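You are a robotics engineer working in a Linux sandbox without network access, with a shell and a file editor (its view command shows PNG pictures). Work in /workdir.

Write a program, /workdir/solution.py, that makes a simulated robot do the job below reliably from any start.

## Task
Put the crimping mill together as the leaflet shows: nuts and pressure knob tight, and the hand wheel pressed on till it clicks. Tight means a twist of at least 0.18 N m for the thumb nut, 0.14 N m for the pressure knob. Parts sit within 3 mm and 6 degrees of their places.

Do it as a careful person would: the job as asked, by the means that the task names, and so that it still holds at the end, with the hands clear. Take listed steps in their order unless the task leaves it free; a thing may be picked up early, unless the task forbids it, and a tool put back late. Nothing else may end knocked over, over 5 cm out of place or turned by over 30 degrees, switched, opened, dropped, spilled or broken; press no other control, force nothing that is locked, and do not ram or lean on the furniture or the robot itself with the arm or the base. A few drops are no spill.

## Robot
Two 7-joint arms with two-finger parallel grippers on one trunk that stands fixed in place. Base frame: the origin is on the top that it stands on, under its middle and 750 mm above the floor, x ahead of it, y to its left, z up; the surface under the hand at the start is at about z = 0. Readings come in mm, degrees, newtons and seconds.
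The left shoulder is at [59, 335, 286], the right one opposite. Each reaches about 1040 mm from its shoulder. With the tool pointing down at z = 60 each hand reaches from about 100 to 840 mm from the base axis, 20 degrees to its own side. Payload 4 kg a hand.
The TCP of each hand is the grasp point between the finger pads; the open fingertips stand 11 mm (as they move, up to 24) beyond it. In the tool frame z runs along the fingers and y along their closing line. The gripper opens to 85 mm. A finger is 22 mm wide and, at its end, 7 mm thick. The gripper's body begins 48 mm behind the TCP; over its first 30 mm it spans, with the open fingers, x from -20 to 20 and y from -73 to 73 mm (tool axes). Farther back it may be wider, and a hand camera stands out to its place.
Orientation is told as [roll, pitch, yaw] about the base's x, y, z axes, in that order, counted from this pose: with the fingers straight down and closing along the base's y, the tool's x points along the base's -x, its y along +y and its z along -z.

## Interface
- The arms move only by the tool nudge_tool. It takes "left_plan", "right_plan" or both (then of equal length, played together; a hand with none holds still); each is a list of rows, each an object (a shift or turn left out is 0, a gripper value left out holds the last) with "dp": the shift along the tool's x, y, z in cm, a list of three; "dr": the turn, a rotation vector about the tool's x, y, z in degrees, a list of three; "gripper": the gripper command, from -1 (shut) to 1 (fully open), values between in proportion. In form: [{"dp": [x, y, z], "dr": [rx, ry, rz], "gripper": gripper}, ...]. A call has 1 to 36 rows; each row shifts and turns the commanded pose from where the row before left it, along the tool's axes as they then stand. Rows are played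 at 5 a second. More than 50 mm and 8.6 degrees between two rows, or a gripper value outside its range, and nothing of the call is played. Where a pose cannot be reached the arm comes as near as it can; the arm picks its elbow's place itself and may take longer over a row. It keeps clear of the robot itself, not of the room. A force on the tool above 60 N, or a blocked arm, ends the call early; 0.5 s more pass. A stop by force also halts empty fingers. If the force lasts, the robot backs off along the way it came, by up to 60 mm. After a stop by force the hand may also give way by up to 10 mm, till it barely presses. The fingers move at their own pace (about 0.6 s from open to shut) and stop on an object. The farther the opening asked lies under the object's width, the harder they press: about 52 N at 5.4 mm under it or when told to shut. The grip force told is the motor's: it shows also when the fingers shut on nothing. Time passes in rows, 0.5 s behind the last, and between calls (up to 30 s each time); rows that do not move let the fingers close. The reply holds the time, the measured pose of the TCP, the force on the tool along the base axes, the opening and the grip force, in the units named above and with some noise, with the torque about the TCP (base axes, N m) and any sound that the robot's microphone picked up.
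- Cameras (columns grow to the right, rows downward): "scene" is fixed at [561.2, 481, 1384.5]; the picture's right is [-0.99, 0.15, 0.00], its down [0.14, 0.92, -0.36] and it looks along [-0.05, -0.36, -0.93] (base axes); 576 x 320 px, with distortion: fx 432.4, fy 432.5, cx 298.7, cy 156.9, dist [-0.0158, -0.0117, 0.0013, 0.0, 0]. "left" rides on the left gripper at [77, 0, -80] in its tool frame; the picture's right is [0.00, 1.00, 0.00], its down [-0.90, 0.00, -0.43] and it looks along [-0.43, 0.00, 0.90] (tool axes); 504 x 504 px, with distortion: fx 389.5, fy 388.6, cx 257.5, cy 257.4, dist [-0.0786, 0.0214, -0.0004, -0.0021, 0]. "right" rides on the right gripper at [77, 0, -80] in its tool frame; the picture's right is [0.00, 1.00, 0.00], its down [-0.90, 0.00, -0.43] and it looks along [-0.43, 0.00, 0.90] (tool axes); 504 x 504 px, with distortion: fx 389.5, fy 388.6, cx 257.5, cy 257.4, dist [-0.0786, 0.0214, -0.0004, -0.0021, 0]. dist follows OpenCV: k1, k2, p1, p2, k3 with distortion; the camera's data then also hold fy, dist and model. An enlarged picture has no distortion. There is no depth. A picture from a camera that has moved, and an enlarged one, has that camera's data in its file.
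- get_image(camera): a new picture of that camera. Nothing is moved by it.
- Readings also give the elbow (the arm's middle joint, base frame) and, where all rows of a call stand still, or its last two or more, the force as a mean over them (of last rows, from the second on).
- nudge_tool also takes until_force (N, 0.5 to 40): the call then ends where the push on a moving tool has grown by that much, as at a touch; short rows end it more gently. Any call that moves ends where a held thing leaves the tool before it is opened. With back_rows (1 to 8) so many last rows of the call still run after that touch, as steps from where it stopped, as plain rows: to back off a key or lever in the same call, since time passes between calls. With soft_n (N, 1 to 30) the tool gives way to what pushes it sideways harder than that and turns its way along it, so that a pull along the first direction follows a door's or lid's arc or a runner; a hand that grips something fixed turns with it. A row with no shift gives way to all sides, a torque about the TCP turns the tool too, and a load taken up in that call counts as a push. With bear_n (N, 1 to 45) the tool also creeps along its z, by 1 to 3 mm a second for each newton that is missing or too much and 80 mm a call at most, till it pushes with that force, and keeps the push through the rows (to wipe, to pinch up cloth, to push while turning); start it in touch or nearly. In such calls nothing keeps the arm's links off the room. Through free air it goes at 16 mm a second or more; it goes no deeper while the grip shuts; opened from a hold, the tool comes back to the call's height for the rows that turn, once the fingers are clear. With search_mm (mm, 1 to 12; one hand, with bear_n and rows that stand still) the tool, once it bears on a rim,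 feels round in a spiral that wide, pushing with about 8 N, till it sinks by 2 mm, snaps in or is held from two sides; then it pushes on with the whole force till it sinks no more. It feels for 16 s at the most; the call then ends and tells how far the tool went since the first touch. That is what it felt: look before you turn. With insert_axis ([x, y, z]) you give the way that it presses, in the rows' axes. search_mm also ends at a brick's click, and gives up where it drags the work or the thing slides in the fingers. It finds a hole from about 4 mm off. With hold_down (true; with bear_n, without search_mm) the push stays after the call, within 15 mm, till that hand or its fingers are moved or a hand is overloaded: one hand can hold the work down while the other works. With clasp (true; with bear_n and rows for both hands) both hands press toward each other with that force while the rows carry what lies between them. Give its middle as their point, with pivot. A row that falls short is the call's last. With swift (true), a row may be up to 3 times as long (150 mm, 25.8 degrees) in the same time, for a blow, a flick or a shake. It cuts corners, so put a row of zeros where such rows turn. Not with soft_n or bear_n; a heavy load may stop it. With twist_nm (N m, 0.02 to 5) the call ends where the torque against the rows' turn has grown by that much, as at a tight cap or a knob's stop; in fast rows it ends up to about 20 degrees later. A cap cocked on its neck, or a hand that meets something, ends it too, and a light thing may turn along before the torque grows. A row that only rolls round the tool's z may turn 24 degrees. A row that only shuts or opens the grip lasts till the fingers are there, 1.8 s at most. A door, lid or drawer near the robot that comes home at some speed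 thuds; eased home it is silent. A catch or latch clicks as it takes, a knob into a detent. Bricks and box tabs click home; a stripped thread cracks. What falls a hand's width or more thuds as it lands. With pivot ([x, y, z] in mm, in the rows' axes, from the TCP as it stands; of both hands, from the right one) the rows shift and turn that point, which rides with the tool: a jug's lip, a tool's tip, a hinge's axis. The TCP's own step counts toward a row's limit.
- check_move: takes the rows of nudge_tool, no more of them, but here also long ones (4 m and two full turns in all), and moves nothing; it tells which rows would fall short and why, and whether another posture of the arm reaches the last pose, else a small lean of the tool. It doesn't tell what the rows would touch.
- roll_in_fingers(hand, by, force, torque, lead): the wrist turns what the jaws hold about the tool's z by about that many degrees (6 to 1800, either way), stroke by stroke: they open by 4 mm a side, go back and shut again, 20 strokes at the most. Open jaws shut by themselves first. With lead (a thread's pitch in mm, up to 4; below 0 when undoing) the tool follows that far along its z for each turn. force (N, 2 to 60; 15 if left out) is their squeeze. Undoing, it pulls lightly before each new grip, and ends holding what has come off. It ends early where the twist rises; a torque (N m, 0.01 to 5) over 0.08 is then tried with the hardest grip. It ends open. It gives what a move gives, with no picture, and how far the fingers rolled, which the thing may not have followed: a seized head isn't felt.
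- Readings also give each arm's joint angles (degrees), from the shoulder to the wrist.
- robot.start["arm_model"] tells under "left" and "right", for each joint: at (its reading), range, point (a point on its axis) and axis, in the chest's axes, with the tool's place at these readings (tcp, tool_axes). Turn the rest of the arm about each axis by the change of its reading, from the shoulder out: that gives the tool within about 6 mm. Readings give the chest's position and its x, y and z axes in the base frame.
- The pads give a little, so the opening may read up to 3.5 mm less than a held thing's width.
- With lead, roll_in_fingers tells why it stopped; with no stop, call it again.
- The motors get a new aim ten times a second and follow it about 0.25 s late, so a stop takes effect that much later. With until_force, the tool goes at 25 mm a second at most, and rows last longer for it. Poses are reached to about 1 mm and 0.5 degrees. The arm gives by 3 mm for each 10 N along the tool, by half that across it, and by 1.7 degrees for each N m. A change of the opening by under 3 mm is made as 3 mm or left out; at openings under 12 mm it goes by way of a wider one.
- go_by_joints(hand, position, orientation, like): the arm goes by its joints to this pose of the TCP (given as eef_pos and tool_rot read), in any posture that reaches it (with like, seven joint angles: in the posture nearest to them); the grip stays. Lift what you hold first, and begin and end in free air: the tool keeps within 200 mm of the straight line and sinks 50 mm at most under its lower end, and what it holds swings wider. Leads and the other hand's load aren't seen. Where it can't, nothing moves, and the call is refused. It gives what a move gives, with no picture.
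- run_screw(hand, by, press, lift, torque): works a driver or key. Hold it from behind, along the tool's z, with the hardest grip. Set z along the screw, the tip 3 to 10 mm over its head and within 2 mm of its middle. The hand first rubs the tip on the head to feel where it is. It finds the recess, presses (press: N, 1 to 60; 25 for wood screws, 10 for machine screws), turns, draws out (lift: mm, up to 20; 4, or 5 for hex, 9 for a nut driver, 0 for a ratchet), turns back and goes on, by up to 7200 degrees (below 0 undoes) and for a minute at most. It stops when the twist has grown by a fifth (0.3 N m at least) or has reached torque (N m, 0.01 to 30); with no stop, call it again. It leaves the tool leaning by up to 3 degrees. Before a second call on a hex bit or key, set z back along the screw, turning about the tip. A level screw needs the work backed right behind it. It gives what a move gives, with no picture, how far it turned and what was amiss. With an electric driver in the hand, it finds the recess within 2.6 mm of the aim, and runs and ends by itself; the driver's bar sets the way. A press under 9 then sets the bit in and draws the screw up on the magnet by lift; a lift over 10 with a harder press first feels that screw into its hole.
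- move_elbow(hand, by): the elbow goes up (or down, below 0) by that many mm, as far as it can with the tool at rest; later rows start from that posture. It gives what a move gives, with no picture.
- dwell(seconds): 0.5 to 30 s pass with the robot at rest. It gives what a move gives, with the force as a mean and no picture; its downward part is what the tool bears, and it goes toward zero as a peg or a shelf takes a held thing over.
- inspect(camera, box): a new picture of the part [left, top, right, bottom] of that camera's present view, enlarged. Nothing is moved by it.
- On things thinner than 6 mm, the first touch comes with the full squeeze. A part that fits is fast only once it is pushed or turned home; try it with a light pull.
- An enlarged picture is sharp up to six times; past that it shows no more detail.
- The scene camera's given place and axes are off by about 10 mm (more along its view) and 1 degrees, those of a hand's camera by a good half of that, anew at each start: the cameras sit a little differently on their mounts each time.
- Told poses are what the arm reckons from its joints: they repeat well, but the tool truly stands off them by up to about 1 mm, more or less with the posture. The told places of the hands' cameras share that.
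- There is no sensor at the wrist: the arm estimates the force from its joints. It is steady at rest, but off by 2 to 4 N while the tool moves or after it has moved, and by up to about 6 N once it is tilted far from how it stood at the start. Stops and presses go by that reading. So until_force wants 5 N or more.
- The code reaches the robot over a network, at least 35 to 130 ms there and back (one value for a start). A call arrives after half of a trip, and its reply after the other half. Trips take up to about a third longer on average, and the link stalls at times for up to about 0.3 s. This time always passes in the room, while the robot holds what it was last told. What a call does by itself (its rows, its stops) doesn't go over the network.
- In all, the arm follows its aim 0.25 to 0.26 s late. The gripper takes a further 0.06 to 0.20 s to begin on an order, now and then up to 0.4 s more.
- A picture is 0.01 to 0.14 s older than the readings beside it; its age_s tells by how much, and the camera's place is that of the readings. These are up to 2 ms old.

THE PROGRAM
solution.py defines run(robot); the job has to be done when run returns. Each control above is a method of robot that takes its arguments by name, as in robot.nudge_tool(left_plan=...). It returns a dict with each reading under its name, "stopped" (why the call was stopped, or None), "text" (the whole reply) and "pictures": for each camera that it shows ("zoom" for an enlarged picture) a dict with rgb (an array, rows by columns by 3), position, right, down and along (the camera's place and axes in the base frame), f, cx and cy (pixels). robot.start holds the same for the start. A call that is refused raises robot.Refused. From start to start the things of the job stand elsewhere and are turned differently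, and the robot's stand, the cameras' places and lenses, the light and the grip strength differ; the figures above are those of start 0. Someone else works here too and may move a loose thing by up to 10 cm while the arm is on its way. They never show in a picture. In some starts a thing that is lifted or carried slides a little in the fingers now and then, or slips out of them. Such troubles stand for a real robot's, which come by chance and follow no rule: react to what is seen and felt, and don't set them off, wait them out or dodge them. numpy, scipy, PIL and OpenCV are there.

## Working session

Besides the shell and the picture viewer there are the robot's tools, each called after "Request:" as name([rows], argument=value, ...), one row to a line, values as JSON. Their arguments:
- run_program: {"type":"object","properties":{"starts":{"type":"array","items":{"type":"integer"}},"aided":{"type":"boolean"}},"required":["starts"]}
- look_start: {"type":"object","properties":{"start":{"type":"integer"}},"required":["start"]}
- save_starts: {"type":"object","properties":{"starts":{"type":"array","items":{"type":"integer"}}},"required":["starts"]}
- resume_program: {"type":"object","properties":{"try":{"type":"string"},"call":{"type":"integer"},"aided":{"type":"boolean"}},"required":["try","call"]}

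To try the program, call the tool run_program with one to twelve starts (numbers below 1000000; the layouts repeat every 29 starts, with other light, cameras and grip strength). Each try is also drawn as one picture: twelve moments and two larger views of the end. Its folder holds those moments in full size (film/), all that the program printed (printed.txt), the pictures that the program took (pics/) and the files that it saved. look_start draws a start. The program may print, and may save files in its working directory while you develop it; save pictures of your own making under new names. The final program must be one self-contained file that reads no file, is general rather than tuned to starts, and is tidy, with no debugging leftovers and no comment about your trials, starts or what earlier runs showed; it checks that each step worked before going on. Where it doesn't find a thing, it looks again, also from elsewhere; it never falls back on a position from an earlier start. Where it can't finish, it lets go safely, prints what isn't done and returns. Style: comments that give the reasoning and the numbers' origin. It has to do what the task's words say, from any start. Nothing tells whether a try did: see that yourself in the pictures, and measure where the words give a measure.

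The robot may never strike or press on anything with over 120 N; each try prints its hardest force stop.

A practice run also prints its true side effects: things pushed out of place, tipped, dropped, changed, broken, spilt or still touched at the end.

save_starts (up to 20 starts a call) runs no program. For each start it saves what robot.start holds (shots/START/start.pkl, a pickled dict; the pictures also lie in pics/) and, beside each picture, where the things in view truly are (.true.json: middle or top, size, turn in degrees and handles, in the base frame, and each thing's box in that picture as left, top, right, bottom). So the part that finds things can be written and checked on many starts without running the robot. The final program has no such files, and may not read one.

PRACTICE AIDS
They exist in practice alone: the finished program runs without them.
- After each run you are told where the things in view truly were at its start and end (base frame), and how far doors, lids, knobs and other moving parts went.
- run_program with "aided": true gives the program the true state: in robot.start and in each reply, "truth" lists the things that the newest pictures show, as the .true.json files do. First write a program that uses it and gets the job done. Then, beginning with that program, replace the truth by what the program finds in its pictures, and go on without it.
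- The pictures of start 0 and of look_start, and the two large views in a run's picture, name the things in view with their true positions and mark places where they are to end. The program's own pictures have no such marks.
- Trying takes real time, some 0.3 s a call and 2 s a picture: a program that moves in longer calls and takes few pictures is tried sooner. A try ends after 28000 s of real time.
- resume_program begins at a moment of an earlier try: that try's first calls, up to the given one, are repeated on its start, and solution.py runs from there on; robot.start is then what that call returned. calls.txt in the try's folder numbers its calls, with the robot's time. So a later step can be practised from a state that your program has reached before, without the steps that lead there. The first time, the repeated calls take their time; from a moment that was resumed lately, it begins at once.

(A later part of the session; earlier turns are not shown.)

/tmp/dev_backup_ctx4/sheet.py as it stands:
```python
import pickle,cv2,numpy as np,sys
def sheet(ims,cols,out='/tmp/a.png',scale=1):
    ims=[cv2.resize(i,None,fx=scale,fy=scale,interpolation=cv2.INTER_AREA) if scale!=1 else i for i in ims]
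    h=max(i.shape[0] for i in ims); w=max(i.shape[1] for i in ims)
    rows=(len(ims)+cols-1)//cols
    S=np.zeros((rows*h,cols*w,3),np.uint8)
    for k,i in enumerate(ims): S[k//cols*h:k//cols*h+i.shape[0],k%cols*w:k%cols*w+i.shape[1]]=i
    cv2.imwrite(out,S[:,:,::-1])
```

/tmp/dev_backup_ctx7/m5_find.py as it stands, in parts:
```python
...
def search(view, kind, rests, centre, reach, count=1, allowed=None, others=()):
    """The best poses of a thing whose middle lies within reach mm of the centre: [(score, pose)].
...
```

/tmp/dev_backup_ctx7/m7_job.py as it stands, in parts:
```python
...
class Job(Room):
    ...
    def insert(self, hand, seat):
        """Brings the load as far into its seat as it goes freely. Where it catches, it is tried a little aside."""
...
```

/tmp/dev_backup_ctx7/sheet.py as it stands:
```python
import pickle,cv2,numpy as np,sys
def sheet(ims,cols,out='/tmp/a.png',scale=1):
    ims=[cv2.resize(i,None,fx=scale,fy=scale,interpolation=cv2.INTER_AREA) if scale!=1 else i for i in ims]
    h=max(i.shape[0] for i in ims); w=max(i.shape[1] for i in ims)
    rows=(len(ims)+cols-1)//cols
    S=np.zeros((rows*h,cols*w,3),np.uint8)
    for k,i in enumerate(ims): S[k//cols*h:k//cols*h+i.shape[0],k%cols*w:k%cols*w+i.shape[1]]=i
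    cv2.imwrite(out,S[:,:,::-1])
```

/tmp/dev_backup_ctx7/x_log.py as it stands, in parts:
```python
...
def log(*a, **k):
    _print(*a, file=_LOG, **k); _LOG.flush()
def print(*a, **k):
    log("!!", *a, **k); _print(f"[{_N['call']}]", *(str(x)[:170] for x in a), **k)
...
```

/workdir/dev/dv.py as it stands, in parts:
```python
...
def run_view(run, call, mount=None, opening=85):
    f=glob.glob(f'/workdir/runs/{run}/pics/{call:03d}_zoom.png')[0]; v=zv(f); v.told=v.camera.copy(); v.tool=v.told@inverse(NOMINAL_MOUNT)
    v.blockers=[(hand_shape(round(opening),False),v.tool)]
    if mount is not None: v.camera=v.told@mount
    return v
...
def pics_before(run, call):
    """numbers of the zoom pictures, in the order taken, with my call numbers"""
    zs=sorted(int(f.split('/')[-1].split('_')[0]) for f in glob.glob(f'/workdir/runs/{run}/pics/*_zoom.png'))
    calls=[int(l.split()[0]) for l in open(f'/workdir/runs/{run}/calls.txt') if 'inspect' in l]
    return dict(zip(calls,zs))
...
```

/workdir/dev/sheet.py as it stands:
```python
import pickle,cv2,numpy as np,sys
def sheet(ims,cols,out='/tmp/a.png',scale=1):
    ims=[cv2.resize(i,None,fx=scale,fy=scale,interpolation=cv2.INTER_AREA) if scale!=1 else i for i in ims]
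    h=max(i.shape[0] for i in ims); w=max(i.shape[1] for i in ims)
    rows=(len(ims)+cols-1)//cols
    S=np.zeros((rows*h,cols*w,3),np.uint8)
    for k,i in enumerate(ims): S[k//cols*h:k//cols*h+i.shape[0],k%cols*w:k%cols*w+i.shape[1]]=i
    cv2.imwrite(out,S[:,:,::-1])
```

```bash
cd /workdir/dev; export OMP_NUM_THREADS=1
cat > /tmp/i2.py <<'E'
import sys; sys.path.insert(0,'/workdir/dev')
from dv import *
run='027_start4'; m=pics_before(run,0)
ims=[]
import re
L=open(f'/workdir/runs/{run}/log.txt').read().split('\n')
for l in L:
    if l.startswith(('   seat low b','   seat middle')): print(re.findall(r'\((0\.\d+), (\d+)',l)[::20][:4] , [x for x in re.findall(r'\((0\.\d+), \d+, ([\d.]+)',l) if float(x[0])>.3][:9])
W=np.array([run_view(run,m[c]).white for c in sorted(m)[:260]])
print(np.percentile(W[:,1],(0,5,25,50,75,95,100)), np.percentile(W[:,0]/W[:,1],(0,5,25,50,75,95,100)), np.percentile(W[:,2]/W[:,1],(0,5,25,50,75,95,100)))
sh=[f for f in sorted(glob.glob(f'/workdir/runs/{run}/s*seatlowb*.jpg')+glob.glob(f'/workdir/runs/{run}/s*seatmiddle*.jpg'))]
for f in sh:
    c=int(f.split('/s')[-1][:4]); cs=[x for x in m if c-22<x<=c]
    # first pair after the release
    lines=[l for l in L if re.match(r'      #\d+ ',l)]
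    rel=[int(l.split()[0][1:]) for l in lines if int(l.split()[0][1:])<c and ' n=1 ' in l and re.search(r' w=8[45]',l)][-1]
    x=[x for x in m if x>rel][:2]
    vs=[run_view(run,m[i]) for i in x]; print(f[-30:],x,[v.white for v in vs])
    ims.append(np.vstack([cv2.resize(v.rgb,None,fx=.7,fy=.7) for v in vs]))
cv2.imwrite('/tmp/o.png',np.hstack(ims)[:,:,::-1])
E
python3 /tmp/i2.py
```

```text
[('0.37', '88'), ('0.09', '173'), ('0.15', '523'), ('0.09', '775')] [('0.37', '24.9'), ('0.37', '25.3'), ('0.74', '26.0'), ('0.72', '28.3'), ('0.73', '30.3'), ('0.71', '30.4'), ('0.76', '30.9'), ('0.52', '37.7'), ('0.59', '43.5')]
[('0.33', '86'), ('0.12', '166'), ('0.26', '483'), ('0.09', '710')] [('0.33', '24.8'), ('0.8', '25.1'), ('0.79', '28.9'), ('0.81', '31.2'), ('0.76', '33.6'), ('0.75', '35.5'), ('0.71', '37.6'), ('0.54', '45.8'), ('0.52', '52.7')]
[('0.39', '152'), ('0.82', '444'), ('0.44', '771')] [('0.39', '44.3'), ('0.39', '44.8'), ('0.32', '46.3'), ('0.43', '61.8'), ('0.31', '65.4'), ('0.34', '69.0'), ('0.32', '100.8'), ('0.84', '48.8'), ('0.83', '49.1')]
[('0.47', '154'), ('0.59', '480'), ('0.46', '762')] [('0.47', '44.2'), ('0.47', '44.2'), ('0.33', '49.9'), ('0.33', '57.7'), ('0.41', '61.0'), ('0.4', '64.7'), ('0.32', '68.7'), ('0.33', '71.6'), ('0.59', '44.7')]
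[140.  191.  223.  237.5 246.  256.  256. ] [0.98 0.99 1.   1.03 1.04 1.06 1.36] [0.83 0.89 0.93 0.94 1.   1.   1.04]
tart4/s0323_seatlowbearing.jpg [316, 317] [array([246., 236., 219.], dtype=float32), array([168., 162., 145.], dtype=float32)]
tart4/s0387_seatlowbearing.jpg [380, 381] [array([230., 220., 203.], dtype=float32), array([206., 196., 179.], dtype=float32)]
t4/s0723_seatmiddlebearing.jpg [716, 717] [array([230., 221., 205.], dtype=float32), array([189., 180., 165.], dtype=float32)]
t4/s0783_seatmiddlebearing.jpg [776, 777] [array([228., 218., 200.], dtype=float32), array([224., 213., 194.], dtype=float32)]
```

View /tmp/o.png

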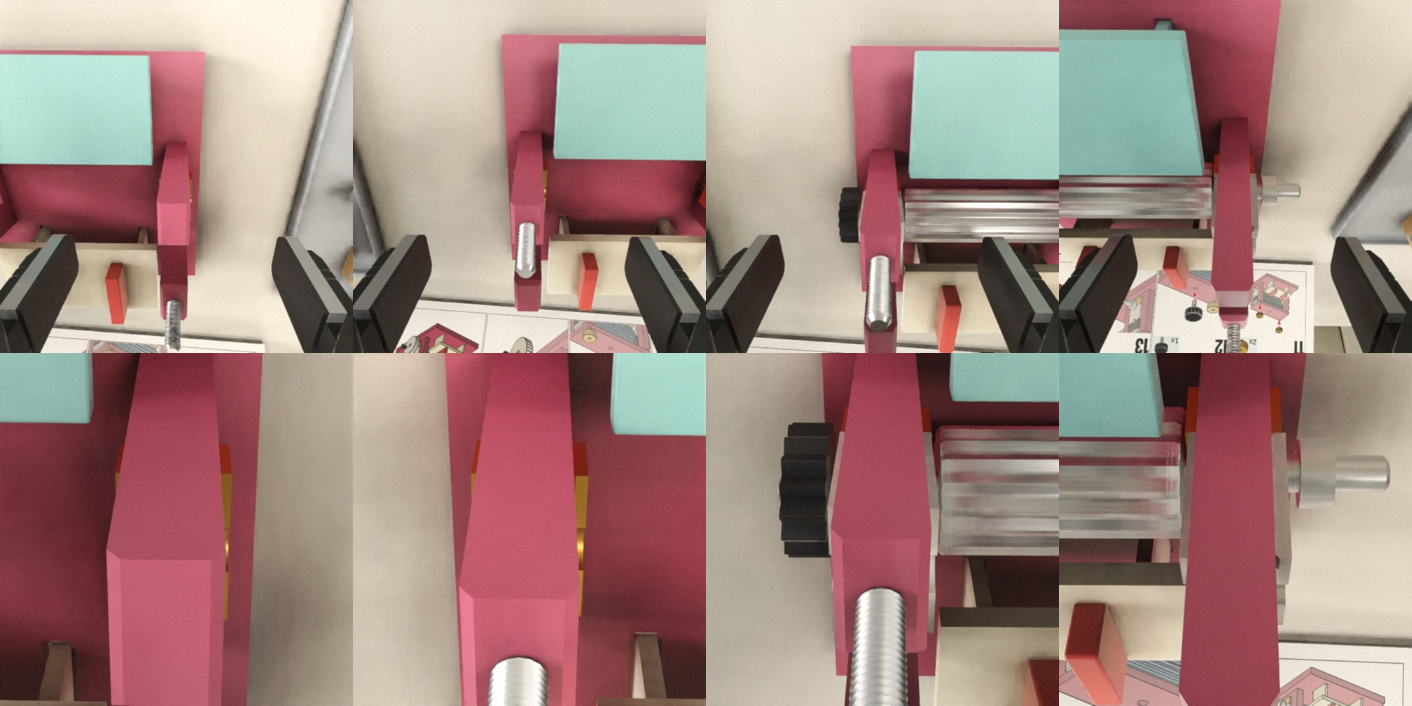

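```bash
cd /workdir/runs; awk '/== thumb nut at call 1211/,/== thumb nut at call 1247/' 027_start4/log.txt | sed -E 's/ real=[0-9.]+//; s/ F=\[[^]]*\]//' | cut -c1-400 | tail -24
```

```text
   frame True sup 0.94 n 384 moved [-0.14 -0.12 -0.17 -0.    0.02  0.03]
      #1227 t=1701.0 nudge_ r n=6 {'until_force': 8} p=[406.2, -39.9, 130.7] r=[-0.1, -0.4, -103.9] M=[0.1, -0.04, 0.01] w=24.4 g=40.5 ["stopped in row 6 (right hand): the force on the tool changed by as much as was asked; the commanded pose now lies on the row's line, as far along as t"]
   inserted [-0.19 -0.01  6.51  0.1  -0.25 -0.22]
      #1228 t=1706.5 nudge_ r n=12 {'bear_n': 6, 'twist_nm': 0.38} p=[406.9, -40.7, 130.8] r=[0.0, 0.2, 96.1] M=[0.18, 0.21, 0.02] w=23.6 g=41.0 
      #1229 t=1751.4 roll_i r n=0 {'by': 540, 'force': 15, 'torque': 0.38, 'lead': 1.0} p=[407.1, -40.2, 132.6] r=[0.7, -0.2, 95.6] M=[0.01, 0.16, 0.05] w=35.6 g=0.0 ['fingers rolled: 540.0', 'strokes: 5']
      #1230 t=1796.7 roll_i r n=0 {'by': 540, 'force': 15, 'torque': 0.38, 'lead': 1.0} p=[407.2, -40.1, 133.9] r=[1.5, 0.0, 94.9] M=[0.14, 0.13, 0.02] w=35.6 g=0.1 ['fingers rolled: 540.0', 'strokes: 5']
      #1231 t=1847.4 roll_i r n=0 {'by': 540, 'force': 15, 'torque': 0.38, 'lead': 1.0} p=[407.0, -40.1, 136.8] r=[1.0, -1.4, -175.9] M=[0.13, 0.51, -0.04] w=0.0 g=33.0 ['fingers rolled: 450.0', 'strokes: 4', 'stopped: the grip shut on nothing']
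      #1232 t=1848.6 nudge_ r n=1  p=[407.9, -39.3, 136.8] r=[1.0, -1.4, -175.9] M=[0.2, 0.39, -0.05] w=30.0 g=0.0 
      #1233 t=1850.0 nudge_ r n=1  p=[407.9, -39.3, 136.8] r=[1.0, -1.4, -175.9] M=[0.2, 0.4, -0.06] w=85.2 g=0.1 
   frame True sup 0.95 n 267 moved [-0.06  0.53  0.42  0.08  0.02 -0.07]
   seat thumb nut off [ 0.09  0.26  1.2   0.07 -0.32  0.  ] [(0.8, 268, 96.0), (0.8, 268, 96.3), (0.2, 268, 100.9), (0.24, 266, 105.9), (0.14, 268, 108.6)]
      #1236 t=1856.2 nudge_ r n=21  p=[407.3, -39.6, 168.5] r=[-0.1, -0.1, -28.6] M=[-0.09, 0.31, 0.07] w=85.2 g=0.0 
   frame True sup 0.81 n 259 moved [-0.56 -0.27 -0.07 -0.03 -0.01  0.1 ]
      #1238 t=1857.8 nudge_ r n=1  p=[407.2, -39.6, 168.5] r=[-0.1, -0.1, -28.7] M=[-0.09, 0.31, 0.08] w=34.4 g=0.0 
      #1239 t=1859.1 nudge_ r n=2  p=[406.0, -39.3, 164.0] r=[0.4, -0.1, -28.7] M=[-0.32, 0.4, 0.0] w=34.4 g=0.0 
      #1240 t=1861.5 nudge_ r n=9 {'until_force': 8} p=[405.1, -39.8, 124.6] r=[0.3, -0.1, -28.7] M=[-0.4, 0.1, 0.09] w=34.4 g=0.0 
      #1241 t=1862.5 nudge_ r n=1  p=[405.2, -39.9, 124.8] r=[0.3, -0.1, -28.7] M=[-0.48, 0.11, 0.01] w=24.8 g=40.5 
      #1242 t=1868.1 nudge_ r n=12 {'bear_n': 6, 'twist_nm': 0.38} p=[406.5, -40.4, 124.6] r=[0.0, 0.2, 171.5] M=[0.04, 0.55, 0.13] w=23.6 g=40.8 
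      #1243 t=1906.1 roll_i r n=0 {'by': 540, 'force': 15, 'torque': 0.38, 'lead': 1.0} p=[407.2, -40.5, 126.0] r=[-0.1, -0.5, 170.5] M=[0.14, 0.15, -0.07] w=36.0 g=0.0 ['fingers rolled: 352.0', 'strokes: 5', 'stopped: the twist at the wrist rose to the torque asked for']
      #1244 t=1906.9 nudge_ r n=1  p=[407.2, -40.5, 126.0] r=[-0.1, -0.5, 170.5] M=[0.13, 0.15, -0.09] w=36.0 g=0.0 
      #1245 t=1908.2 nudge_ r n=1  p=[407.1, -40.4, 125.9] r=[-0.1, -0.5, 170.6] M=[0.14, 0.34, -0.03] w=85.2 g=0.1 
   frame True sup 0.96 n 137 moved [ 0.47  0.08  0.09 -0.01  0.02 -0.15]
   seat thumb nut off [-0.03  0.01 -0.06 -0.62  0.27  0.  ] [(0.82, 266, 94.8), (0.82, 266, 95.0), (0.36, 266, 102.9), (0.33, 268, 105.0), (0.17, 266, 108.6)]
== thumb nut at call 1247 t 1908.2 real 2910 cpu 445
```

```bash
cd /workdir/dev; wc -l m*.py x_*.py dv.py ed.py build.py; cat ed.py build.py; cat m3_arm.py
```

```text
   271 m0_geom.py
   355 m1_parts.py
   163 m2_fit.py
   273 m3_arm.py
   148 m4_plan.py
   206 m5_find.py
   268 m6_room.py
   408 m7_job.py
     9 m9_run.py
    14 mosaic.py
    42 x_col.py
    29 x_exp.py
   120 x_log.py
     3 x_run.py
    68 dv.py
     8 ed.py
     5 build.py
  2390 total
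def sub(path, old, new, count=1):
    s=open(path).read()
    assert s.count(old)>=1, (path, old[:60])
    assert count!=1 or s.count(old)==1, ('many', path, old[:60])
    open(path,'w').write(s.replace(old,new))
def block(path, start, end, new):
    s=open(path).read(); a=s.index(start); b=s.index(end,a+len(start)) if end else len(s)
    open(path,'w').write(s[:a]+new+s[b:])
import sys,glob,os
os.chdir('/workdir/dev')
mods=sorted(glob.glob('m[0-8]_*.py'))
tail=sys.argv[1:] or ['m9_run.py']
open('/workdir/solution.py','w').write(''.join(open(m).read() for m in mods+tail).rstrip()+'\n')
# ---------------------------------------------------------------- the arms
UPPER_ARM, FOREARM, WRIST = 421.0, 314.4, 309.5     # from the arm model; WRIST is from the wrist's middle to the TCP
FINGERS_DOWN = turn(EY, 180)
NOMINAL_MOUNT = shift(77, 0, -79.7) @ turn(EZ, 90) @ turn(EX, -25.49)
REST_JOINTS = [-36, 20, 0, 85, 0, 75, 0]    # the same for both arms, which are mirrored
ROW_TURN = 7.8      # degrees; a row may turn 8.6, and the first one also makes up for the arm's lag


class Trouble(Exception):
    """A step did not work; the text tells what was seen or felt."""


class Link:
    """The robot and its latest readings."""

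    def __init__(self, robot):
        self.robot, self.readings, self.sounds = robot, dict(robot.start), []

    def call(self, control, **arguments):
        try:
            reply = getattr(self.robot, control)(**arguments)
        except self.robot.Refused as refusal:
            raise Trouble(f"{control} was refused: {refusal}") from refusal
        self.readings.update(reply)
        self.sounds += [reply["heard"]] if reply.get("heard") else []
        return reply


@functools.cache
def pointing_down(*tilts):
    """Turns of the tool: straight down or tilted so much to eight sides, and each of these at all headings."""
    leans = [np.eye(4)] + [turn(turn(EZ, way)[:3, 0], tilt) for tilt in tilts for way in range(0, 360, 45)]
    return np.array([lean @ turn(EZ, yaw) @ FINGERS_DOWN for lean in leans for yaw in range(0, 360, 20)])


def wrist_of(poses):
    return poses[..., :3, 3] - WRIST * poses[..., :3, 2]


def dot(a, b):
    return (a * b).sum(-1)


def tilt_of(poses):
    return np.degrees(np.arccos(np.clip(-poses[..., 2, 2], -1, 1)))


def wrist_roll(poses, forearms):
    """The angle of the last joint: that of the tool's -y from the wrist's bending axis."""
    z, back = poses[..., :3, 2], -poses[..., :3, 1]
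    hinge = unit(np.cross(forearms, z))
    return np.degrees(np.arctan2(dot(np.cross(hinge, back), z), dot(hinge, back)))


def beyond(value, easy, most):
    """A cost that is 0 as far as easy, 2 at most, and endless past it."""
    share = (value - easy) / (most - easy)
    return np.where(share > 1, np.inf, 2 * np.maximum(share, 0) ** 2)


class Hand:
    """One arm with its gripper and its camera."""

    def __init__(self, link, side):
        self.link, self.side, self.outward = link, side, 1 if side == "left" else -1
        points = link.readings["arm_model"][side]["point"]
        self.shoulder = np.add(link.readings["chest position"], (*points[0][:2], points[1][2]))
        self.lens = link.readings["pictures"][side]
        self.mount = np.eye(4)      # by which the camera sits off its told pose
        self.offset = np.zeros(3)   # from the told TCP to the one that follows from the camera's steadier pose
        self.aim = self.pose        # the commanded pose, from which the rows count
        self.load, self.faces = None, None      # the thing in the fingers, and by which faces they hold it
        self.taken = self.load_pose = None      # its pose in the tool's axes: as it was taken, and as last seen
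        # At rest the hand stands 36 degrees to its own side, clear of all that the other one does.
        self.rest = shift(self.shoulder + (360, 265 * self.outward, 80)) @ turn(EZ, 180 + 36 * self.outward) @ FINGERS_DOWN

    def reading(self, name):
        return np.array(self.link.readings[f"{self.side}_{name}"], float)

    @property
    def pose(self):
        pose = shift(self.reading("eef_pos") + self.offset)
        pose[:3, :3] = Rotation.from_euler("xyz", self.reading("tool_rot"), degrees=True).as_matrix()
        return pose @ FINGERS_DOWN

    @property
    def opening(self):
        return float(self.reading("width"))

    def outline(self):
        """Points all over the hand and what it holds, in the tool's axes."""
        points = hand_shape(round(self.opening)).skin
        return np.vstack([points, carry(self.load_pose, self.load.kind.shape.skin)]) if self.load else points

    # -------- reach
    def forearms(self, wrists):
        """The forearm's direction for each place of the wrist, with the elbow on top."""
        line = wrists - self.shoulder
        length = np.clip(np.linalg.norm(line, axis=-1, keepdims=True), 200, UPPER_ARM + FOREARM - 1)
        ahead = unit(line)
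        along = (UPPER_ARM ** 2 - FOREARM ** 2 + length ** 2) / (2 * length)
        return unit((length - along) * ahead - np.sqrt(UPPER_ARM ** 2 - along ** 2) * unit(EZ - ahead[..., 2:] * ahead))

    def strain(self, poses):
        """What it costs to hold each pose; endless where a joint is at its end or the other arm is too near."""
        wrists = wrist_of(poses)
        forearms, z = self.forearms(wrists), poses[..., :3, 2]
        length = np.linalg.norm(wrists - self.shoulder, axis=-1)
        bend = np.degrees(np.arccos(np.clip(dot(forearms, z), -1, 1)))
        elbow_axis = unit(np.cross(EZ, wrists - self.shoulder))
        twist = np.degrees(np.arccos(np.clip(dot(unit(np.cross(forearms, z)), elbow_axis), -1, 1)))
        across = -np.minimum(self.outward * wrists[..., 1], self.outward * poses[..., 1, 3])
        # The elbow's range leaves 245 to 735 mm; the wrist bends by 117 degrees and rolls by 175. A straight wrist
        # is kept away from, since the joints before and behind it then spin.
        return (beyond(length, 670, 728) + beyond(-length, -320, -262) + beyond(bend, 95, 112) + beyond(-bend, -30, -12)
                + beyond(twist, 70, 115) + beyond(np.abs(wrist_roll(poses, forearms)), 125, 166)
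                + beyond(across, 150, 340))

    def can_screw(self, poses):
        """Whether the tool points straight down, with room left in the wrist for a thread's first half turn."""
        return (tilt_of(poses) < 2) & (wrist_roll(poses, self.forearms(wrist_of(poses))) < -10)

    def links(self, pose):
        """Points along the forearm and the wrist, with the tool at this pose."""
        wrist = wrist_of(pose)
        return np.vstack([np.linspace(wrist - FOREARM * self.forearms(wrist), wrist, 8),
                          np.linspace(wrist, wrist + 140 * pose[:3, 2], 4)])

    def way_to(self, goal, relief):
        """Poses from here to the goal, over all that stands between; the wrist rolls the way that its stop leaves open."""
        start = self.aim
        share = np.linspace(0, 1, 81)[:, None]
        wrists = wrist_of(start) + share * (wrist_of(goal) - wrist_of(start))
        line = wrists - self.shoulder
        least = min(290, *np.linalg.norm(line[[0, -1]], axis=1))
        flat = np.maximum(np.linalg.norm(line[:, :2], axis=1), np.sqrt(np.maximum(least ** 2 - line[:, 2] ** 2, 0)))
        wrists[:, :2] = self.shoulder[:2] + unit(line[:, :2]) * flat[:, None]
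        z = unit(start[:3, 2] + share * (goal[:3, 2] - start[:3, 2]))
        forearms = self.forearms(wrists)
        true_roll = wrist_roll(start, unit(wrist_of(start) - self.reading("elbow")))
        first = true_roll + wrap(wrist_roll(start, forearms[0]) - true_roll)
        rolls = first + share[:, 0] * (wrist_roll(goal, forearms[-1]) - first)
        poses = np.array([upright(np.cross(axis, forearm), axis, wrist + WRIST * axis) @ turn(EZ, roll)
                          for wrist, axis, forearm, roll in zip(wrists, z, forearms, rolls)])
        outline = self.outline()
        heights = poses[:, 2, 3] + [max(0, relief.lift(carry(pose, outline), 12) + 12) for pose in poses]
        for _ in range(400):    # pulls the way tight over what it has to clear
            heights[1:-1] = np.maximum(heights[1:-1], (heights[:-2] + heights[2:]) / 2)
        poses[:, 2, 3] = heights
        kept = [poses[0]]
        for pose, following in zip(poses[1:], poses[2:]):
            distance, angle = apart(kept[-1], following)
            if distance > 35 or angle > ROW_TURN:
                kept.append(pose)
        way = [start]
        for pose in (*kept, poses[-1], goal):
            if max(apart(way[-1], pose)) > 0.01:
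                way += steps_between(way[-1], pose, 36)
        return way[1:]

    # -------- motion
    def nudge(self, rows, **options):
        return self.link.call("nudge_tool", **{f"{self.side}_plan": rows}, **options)

    def follow(self, poses, **options):
        """Goes through the poses; returns why the robot stopped, or None."""
        for first in range(0, len(poses), 35):
            part = poses[first:first + 35]
            twists = [twist_of(inverse(a) @ b) for a, b in zip([self.aim, *part], part)]
            reply = self.nudge([{"dp": (t[:3] / 10).tolist(), "dr": t[3:].tolist()} for t in twists] + [{}], **options)
            # The joints stick anywhere within half a mm of their aim, so only what lasts of a miss is made up for.
            distance, angle = apart(part[-1], self.pose)
            trusted = distance < 1.5 and angle < 1 and not reply["stopped"]
            self.aim = part[-1] @ small_move(twist_of(inverse(part[-1]) @ self.pose) / 4) if trusted else self.pose
            if reply["stopped"]:
                return reply["stopped"]
        return None

    def glide(self, goal, stride=20.0, **options):
        """Goes straight to the goal in rows of stride mm at most; returns why the robot stopped, or None."""
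        return self.follow(steps_between(self.aim, goal, stride), **options)

    def travel(self, goal, relief):
        """Goes to the goal through free air."""
        for _ in range(3):
            stopped = self.follow(self.way_to(goal, relief))
            if stopped:
                raise Trouble(f"the {self.side} hand was stopped on its way: {stopped}")
            distance, angle = apart(self.pose, goal)
            if distance < 3 and angle < 1.5:
                return
            self.raise_elbow()
        raise Trouble(f"the {self.side} hand stays {distance:.0f} mm and {angle:.0f} degrees short of its goal")

    def go_home(self, relief):
        """Goes to rest, and there into the posture that strain() reckons with: the shoulder faces the hand."""
        stopped = self.follow(self.way_to(self.rest, relief))
        if stopped:
            raise Trouble(f"the {self.side} hand was stopped on its way to rest: {stopped}")
        if apart(self.pose, self.rest)[0] > 10 or np.abs(self.reading("joint angles") - REST_JOINTS).max() > 60:
            self.link.call("go_by_joints", hand=self.side, position=self.rest[:3, 3].tolist(),
                           orientation=[0, 0, heading(-self.rest[:3, 0])], like=REST_JOINTS)
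        self.raise_elbow()

    def push(self, step):
        """Moves the aim by a step (base axes) even though the tool can't follow, and reads the force at rest."""
        return self.nudge([{"dp": (step @ self.aim[:3, :3] / 10).tolist()}, {}, {}])

    def ease(self, way):
        """Takes back what the arm has been strained by, till less than 3 N push the tool this way."""
        for _ in range(8):
            force = self.reading("wrist_force") @ way
            if force < 3:
                break
            self.push(0.6 * force * way)    # arm and pads together give by 0.6 to 1 mm for each N
        self.aim = self.pose

    def raise_elbow(self):
        self.link.call("move_elbow", hand=self.side, by=300)
        self.aim = self.pose

    def open_to(self, opening):
        self.nudge([{"gripper": float(np.clip(opening / 42.5 - 1, -1, 1))}])

    # -------- sight
    def look(self, point=None, field=None):
        """A picture of all that the camera sees, or enlarged on a field (mm) round a point."""
        size = np.array(self.lens["rgb"].shape[1::-1])
        middle, half = size / 2, size / 2
        if point is not None:
            local = carry(inverse(self.pose @ NOMINAL_MOUNT @ self.mount), point)
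            slope = local[:2] / max(local[2], 1)
            bent = 1 + self.lens["dist"][0] * min(slope @ slope, 1)
            half = np.clip(self.lens["f"] * field / 2 / max(local[2], 1), size / 12, size / 2)
            middle = np.clip((self.lens["cx"], self.lens["cy"]) + self.lens["f"] * slope * bent, half, size - half)
        return self.picture(np.r_[middle - half, middle + half])

    def panorama(self):
        """All that the camera sees at twice the sharpness, joined from four enlarged quarters."""
        size = np.array(self.lens["rgb"].shape[1::-1])
        tiles = [self.picture(np.r_[corner, corner + 0.54 * size]) for corner in 0.46 * size * np.array(list(np.ndindex(2, 2)))]
        focal, whole = 2 * self.lens["f"], tuple(2 * size + 40)
        centre, total, weights = np.array(whole) / 2, 0.0, 1e-6
        for tile in tiles:
            scale = focal / tile.focal
            move = np.c_[scale * np.eye(2), centre - scale * tile.centre]
            fade = np.outer(*(np.minimum(np.arange(n), np.arange(n)[::-1]) for n in tile.size[::-1])).astype(np.float32)
            weight = cv2.warpAffine(fade, move, whole)[..., None] + 1e-3 * cv2.warpAffine(
                np.ones_like(fade), move, whole, borderValue=1e-2)[..., None]
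            total += weight * cv2.warpAffine(tile.rgb, move, whole, borderMode=cv2.BORDER_REPLICATE)
            weights += weight
        view = View(np.rint(total / weights).astype(np.uint8), focal, centre, tiles[0].camera, tiles[0].blockers)
        view.told = tiles[0].told
        return view

    def picture(self, box):
        picture = self.link.call("inspect", camera=self.side, box=[int(round(v)) for v in box])["pictures"]["zoom"]
        told = upright(picture["down"], picture["along"], picture["position"])
        tool = told @ inverse(NOMINAL_MOUNT)
        change = tool[:3, 3] - self.pose[:3, 3]
        self.offset, self.aim = self.offset + change, shift(change) @ self.aim
        view = View(picture["rgb"], picture["f"], (picture["cx"], picture["cy"]), told @ self.mount,
                    [(hand_shape(round(self.opening), False), tool)])
        view.told, view.tool = told, tool
        return view


def steps_between(start, goal, stride):
    twist = twist_of(inverse(start) @ goal)
    count = int(np.ceil(max(np.linalg.norm(twist[:3]) / stride, np.linalg.norm(twist[3:]) / ROW_TURN, 1e-6)))
    return [start @ small_move(twist * (n + 1) / count) for n in range(count)]
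```

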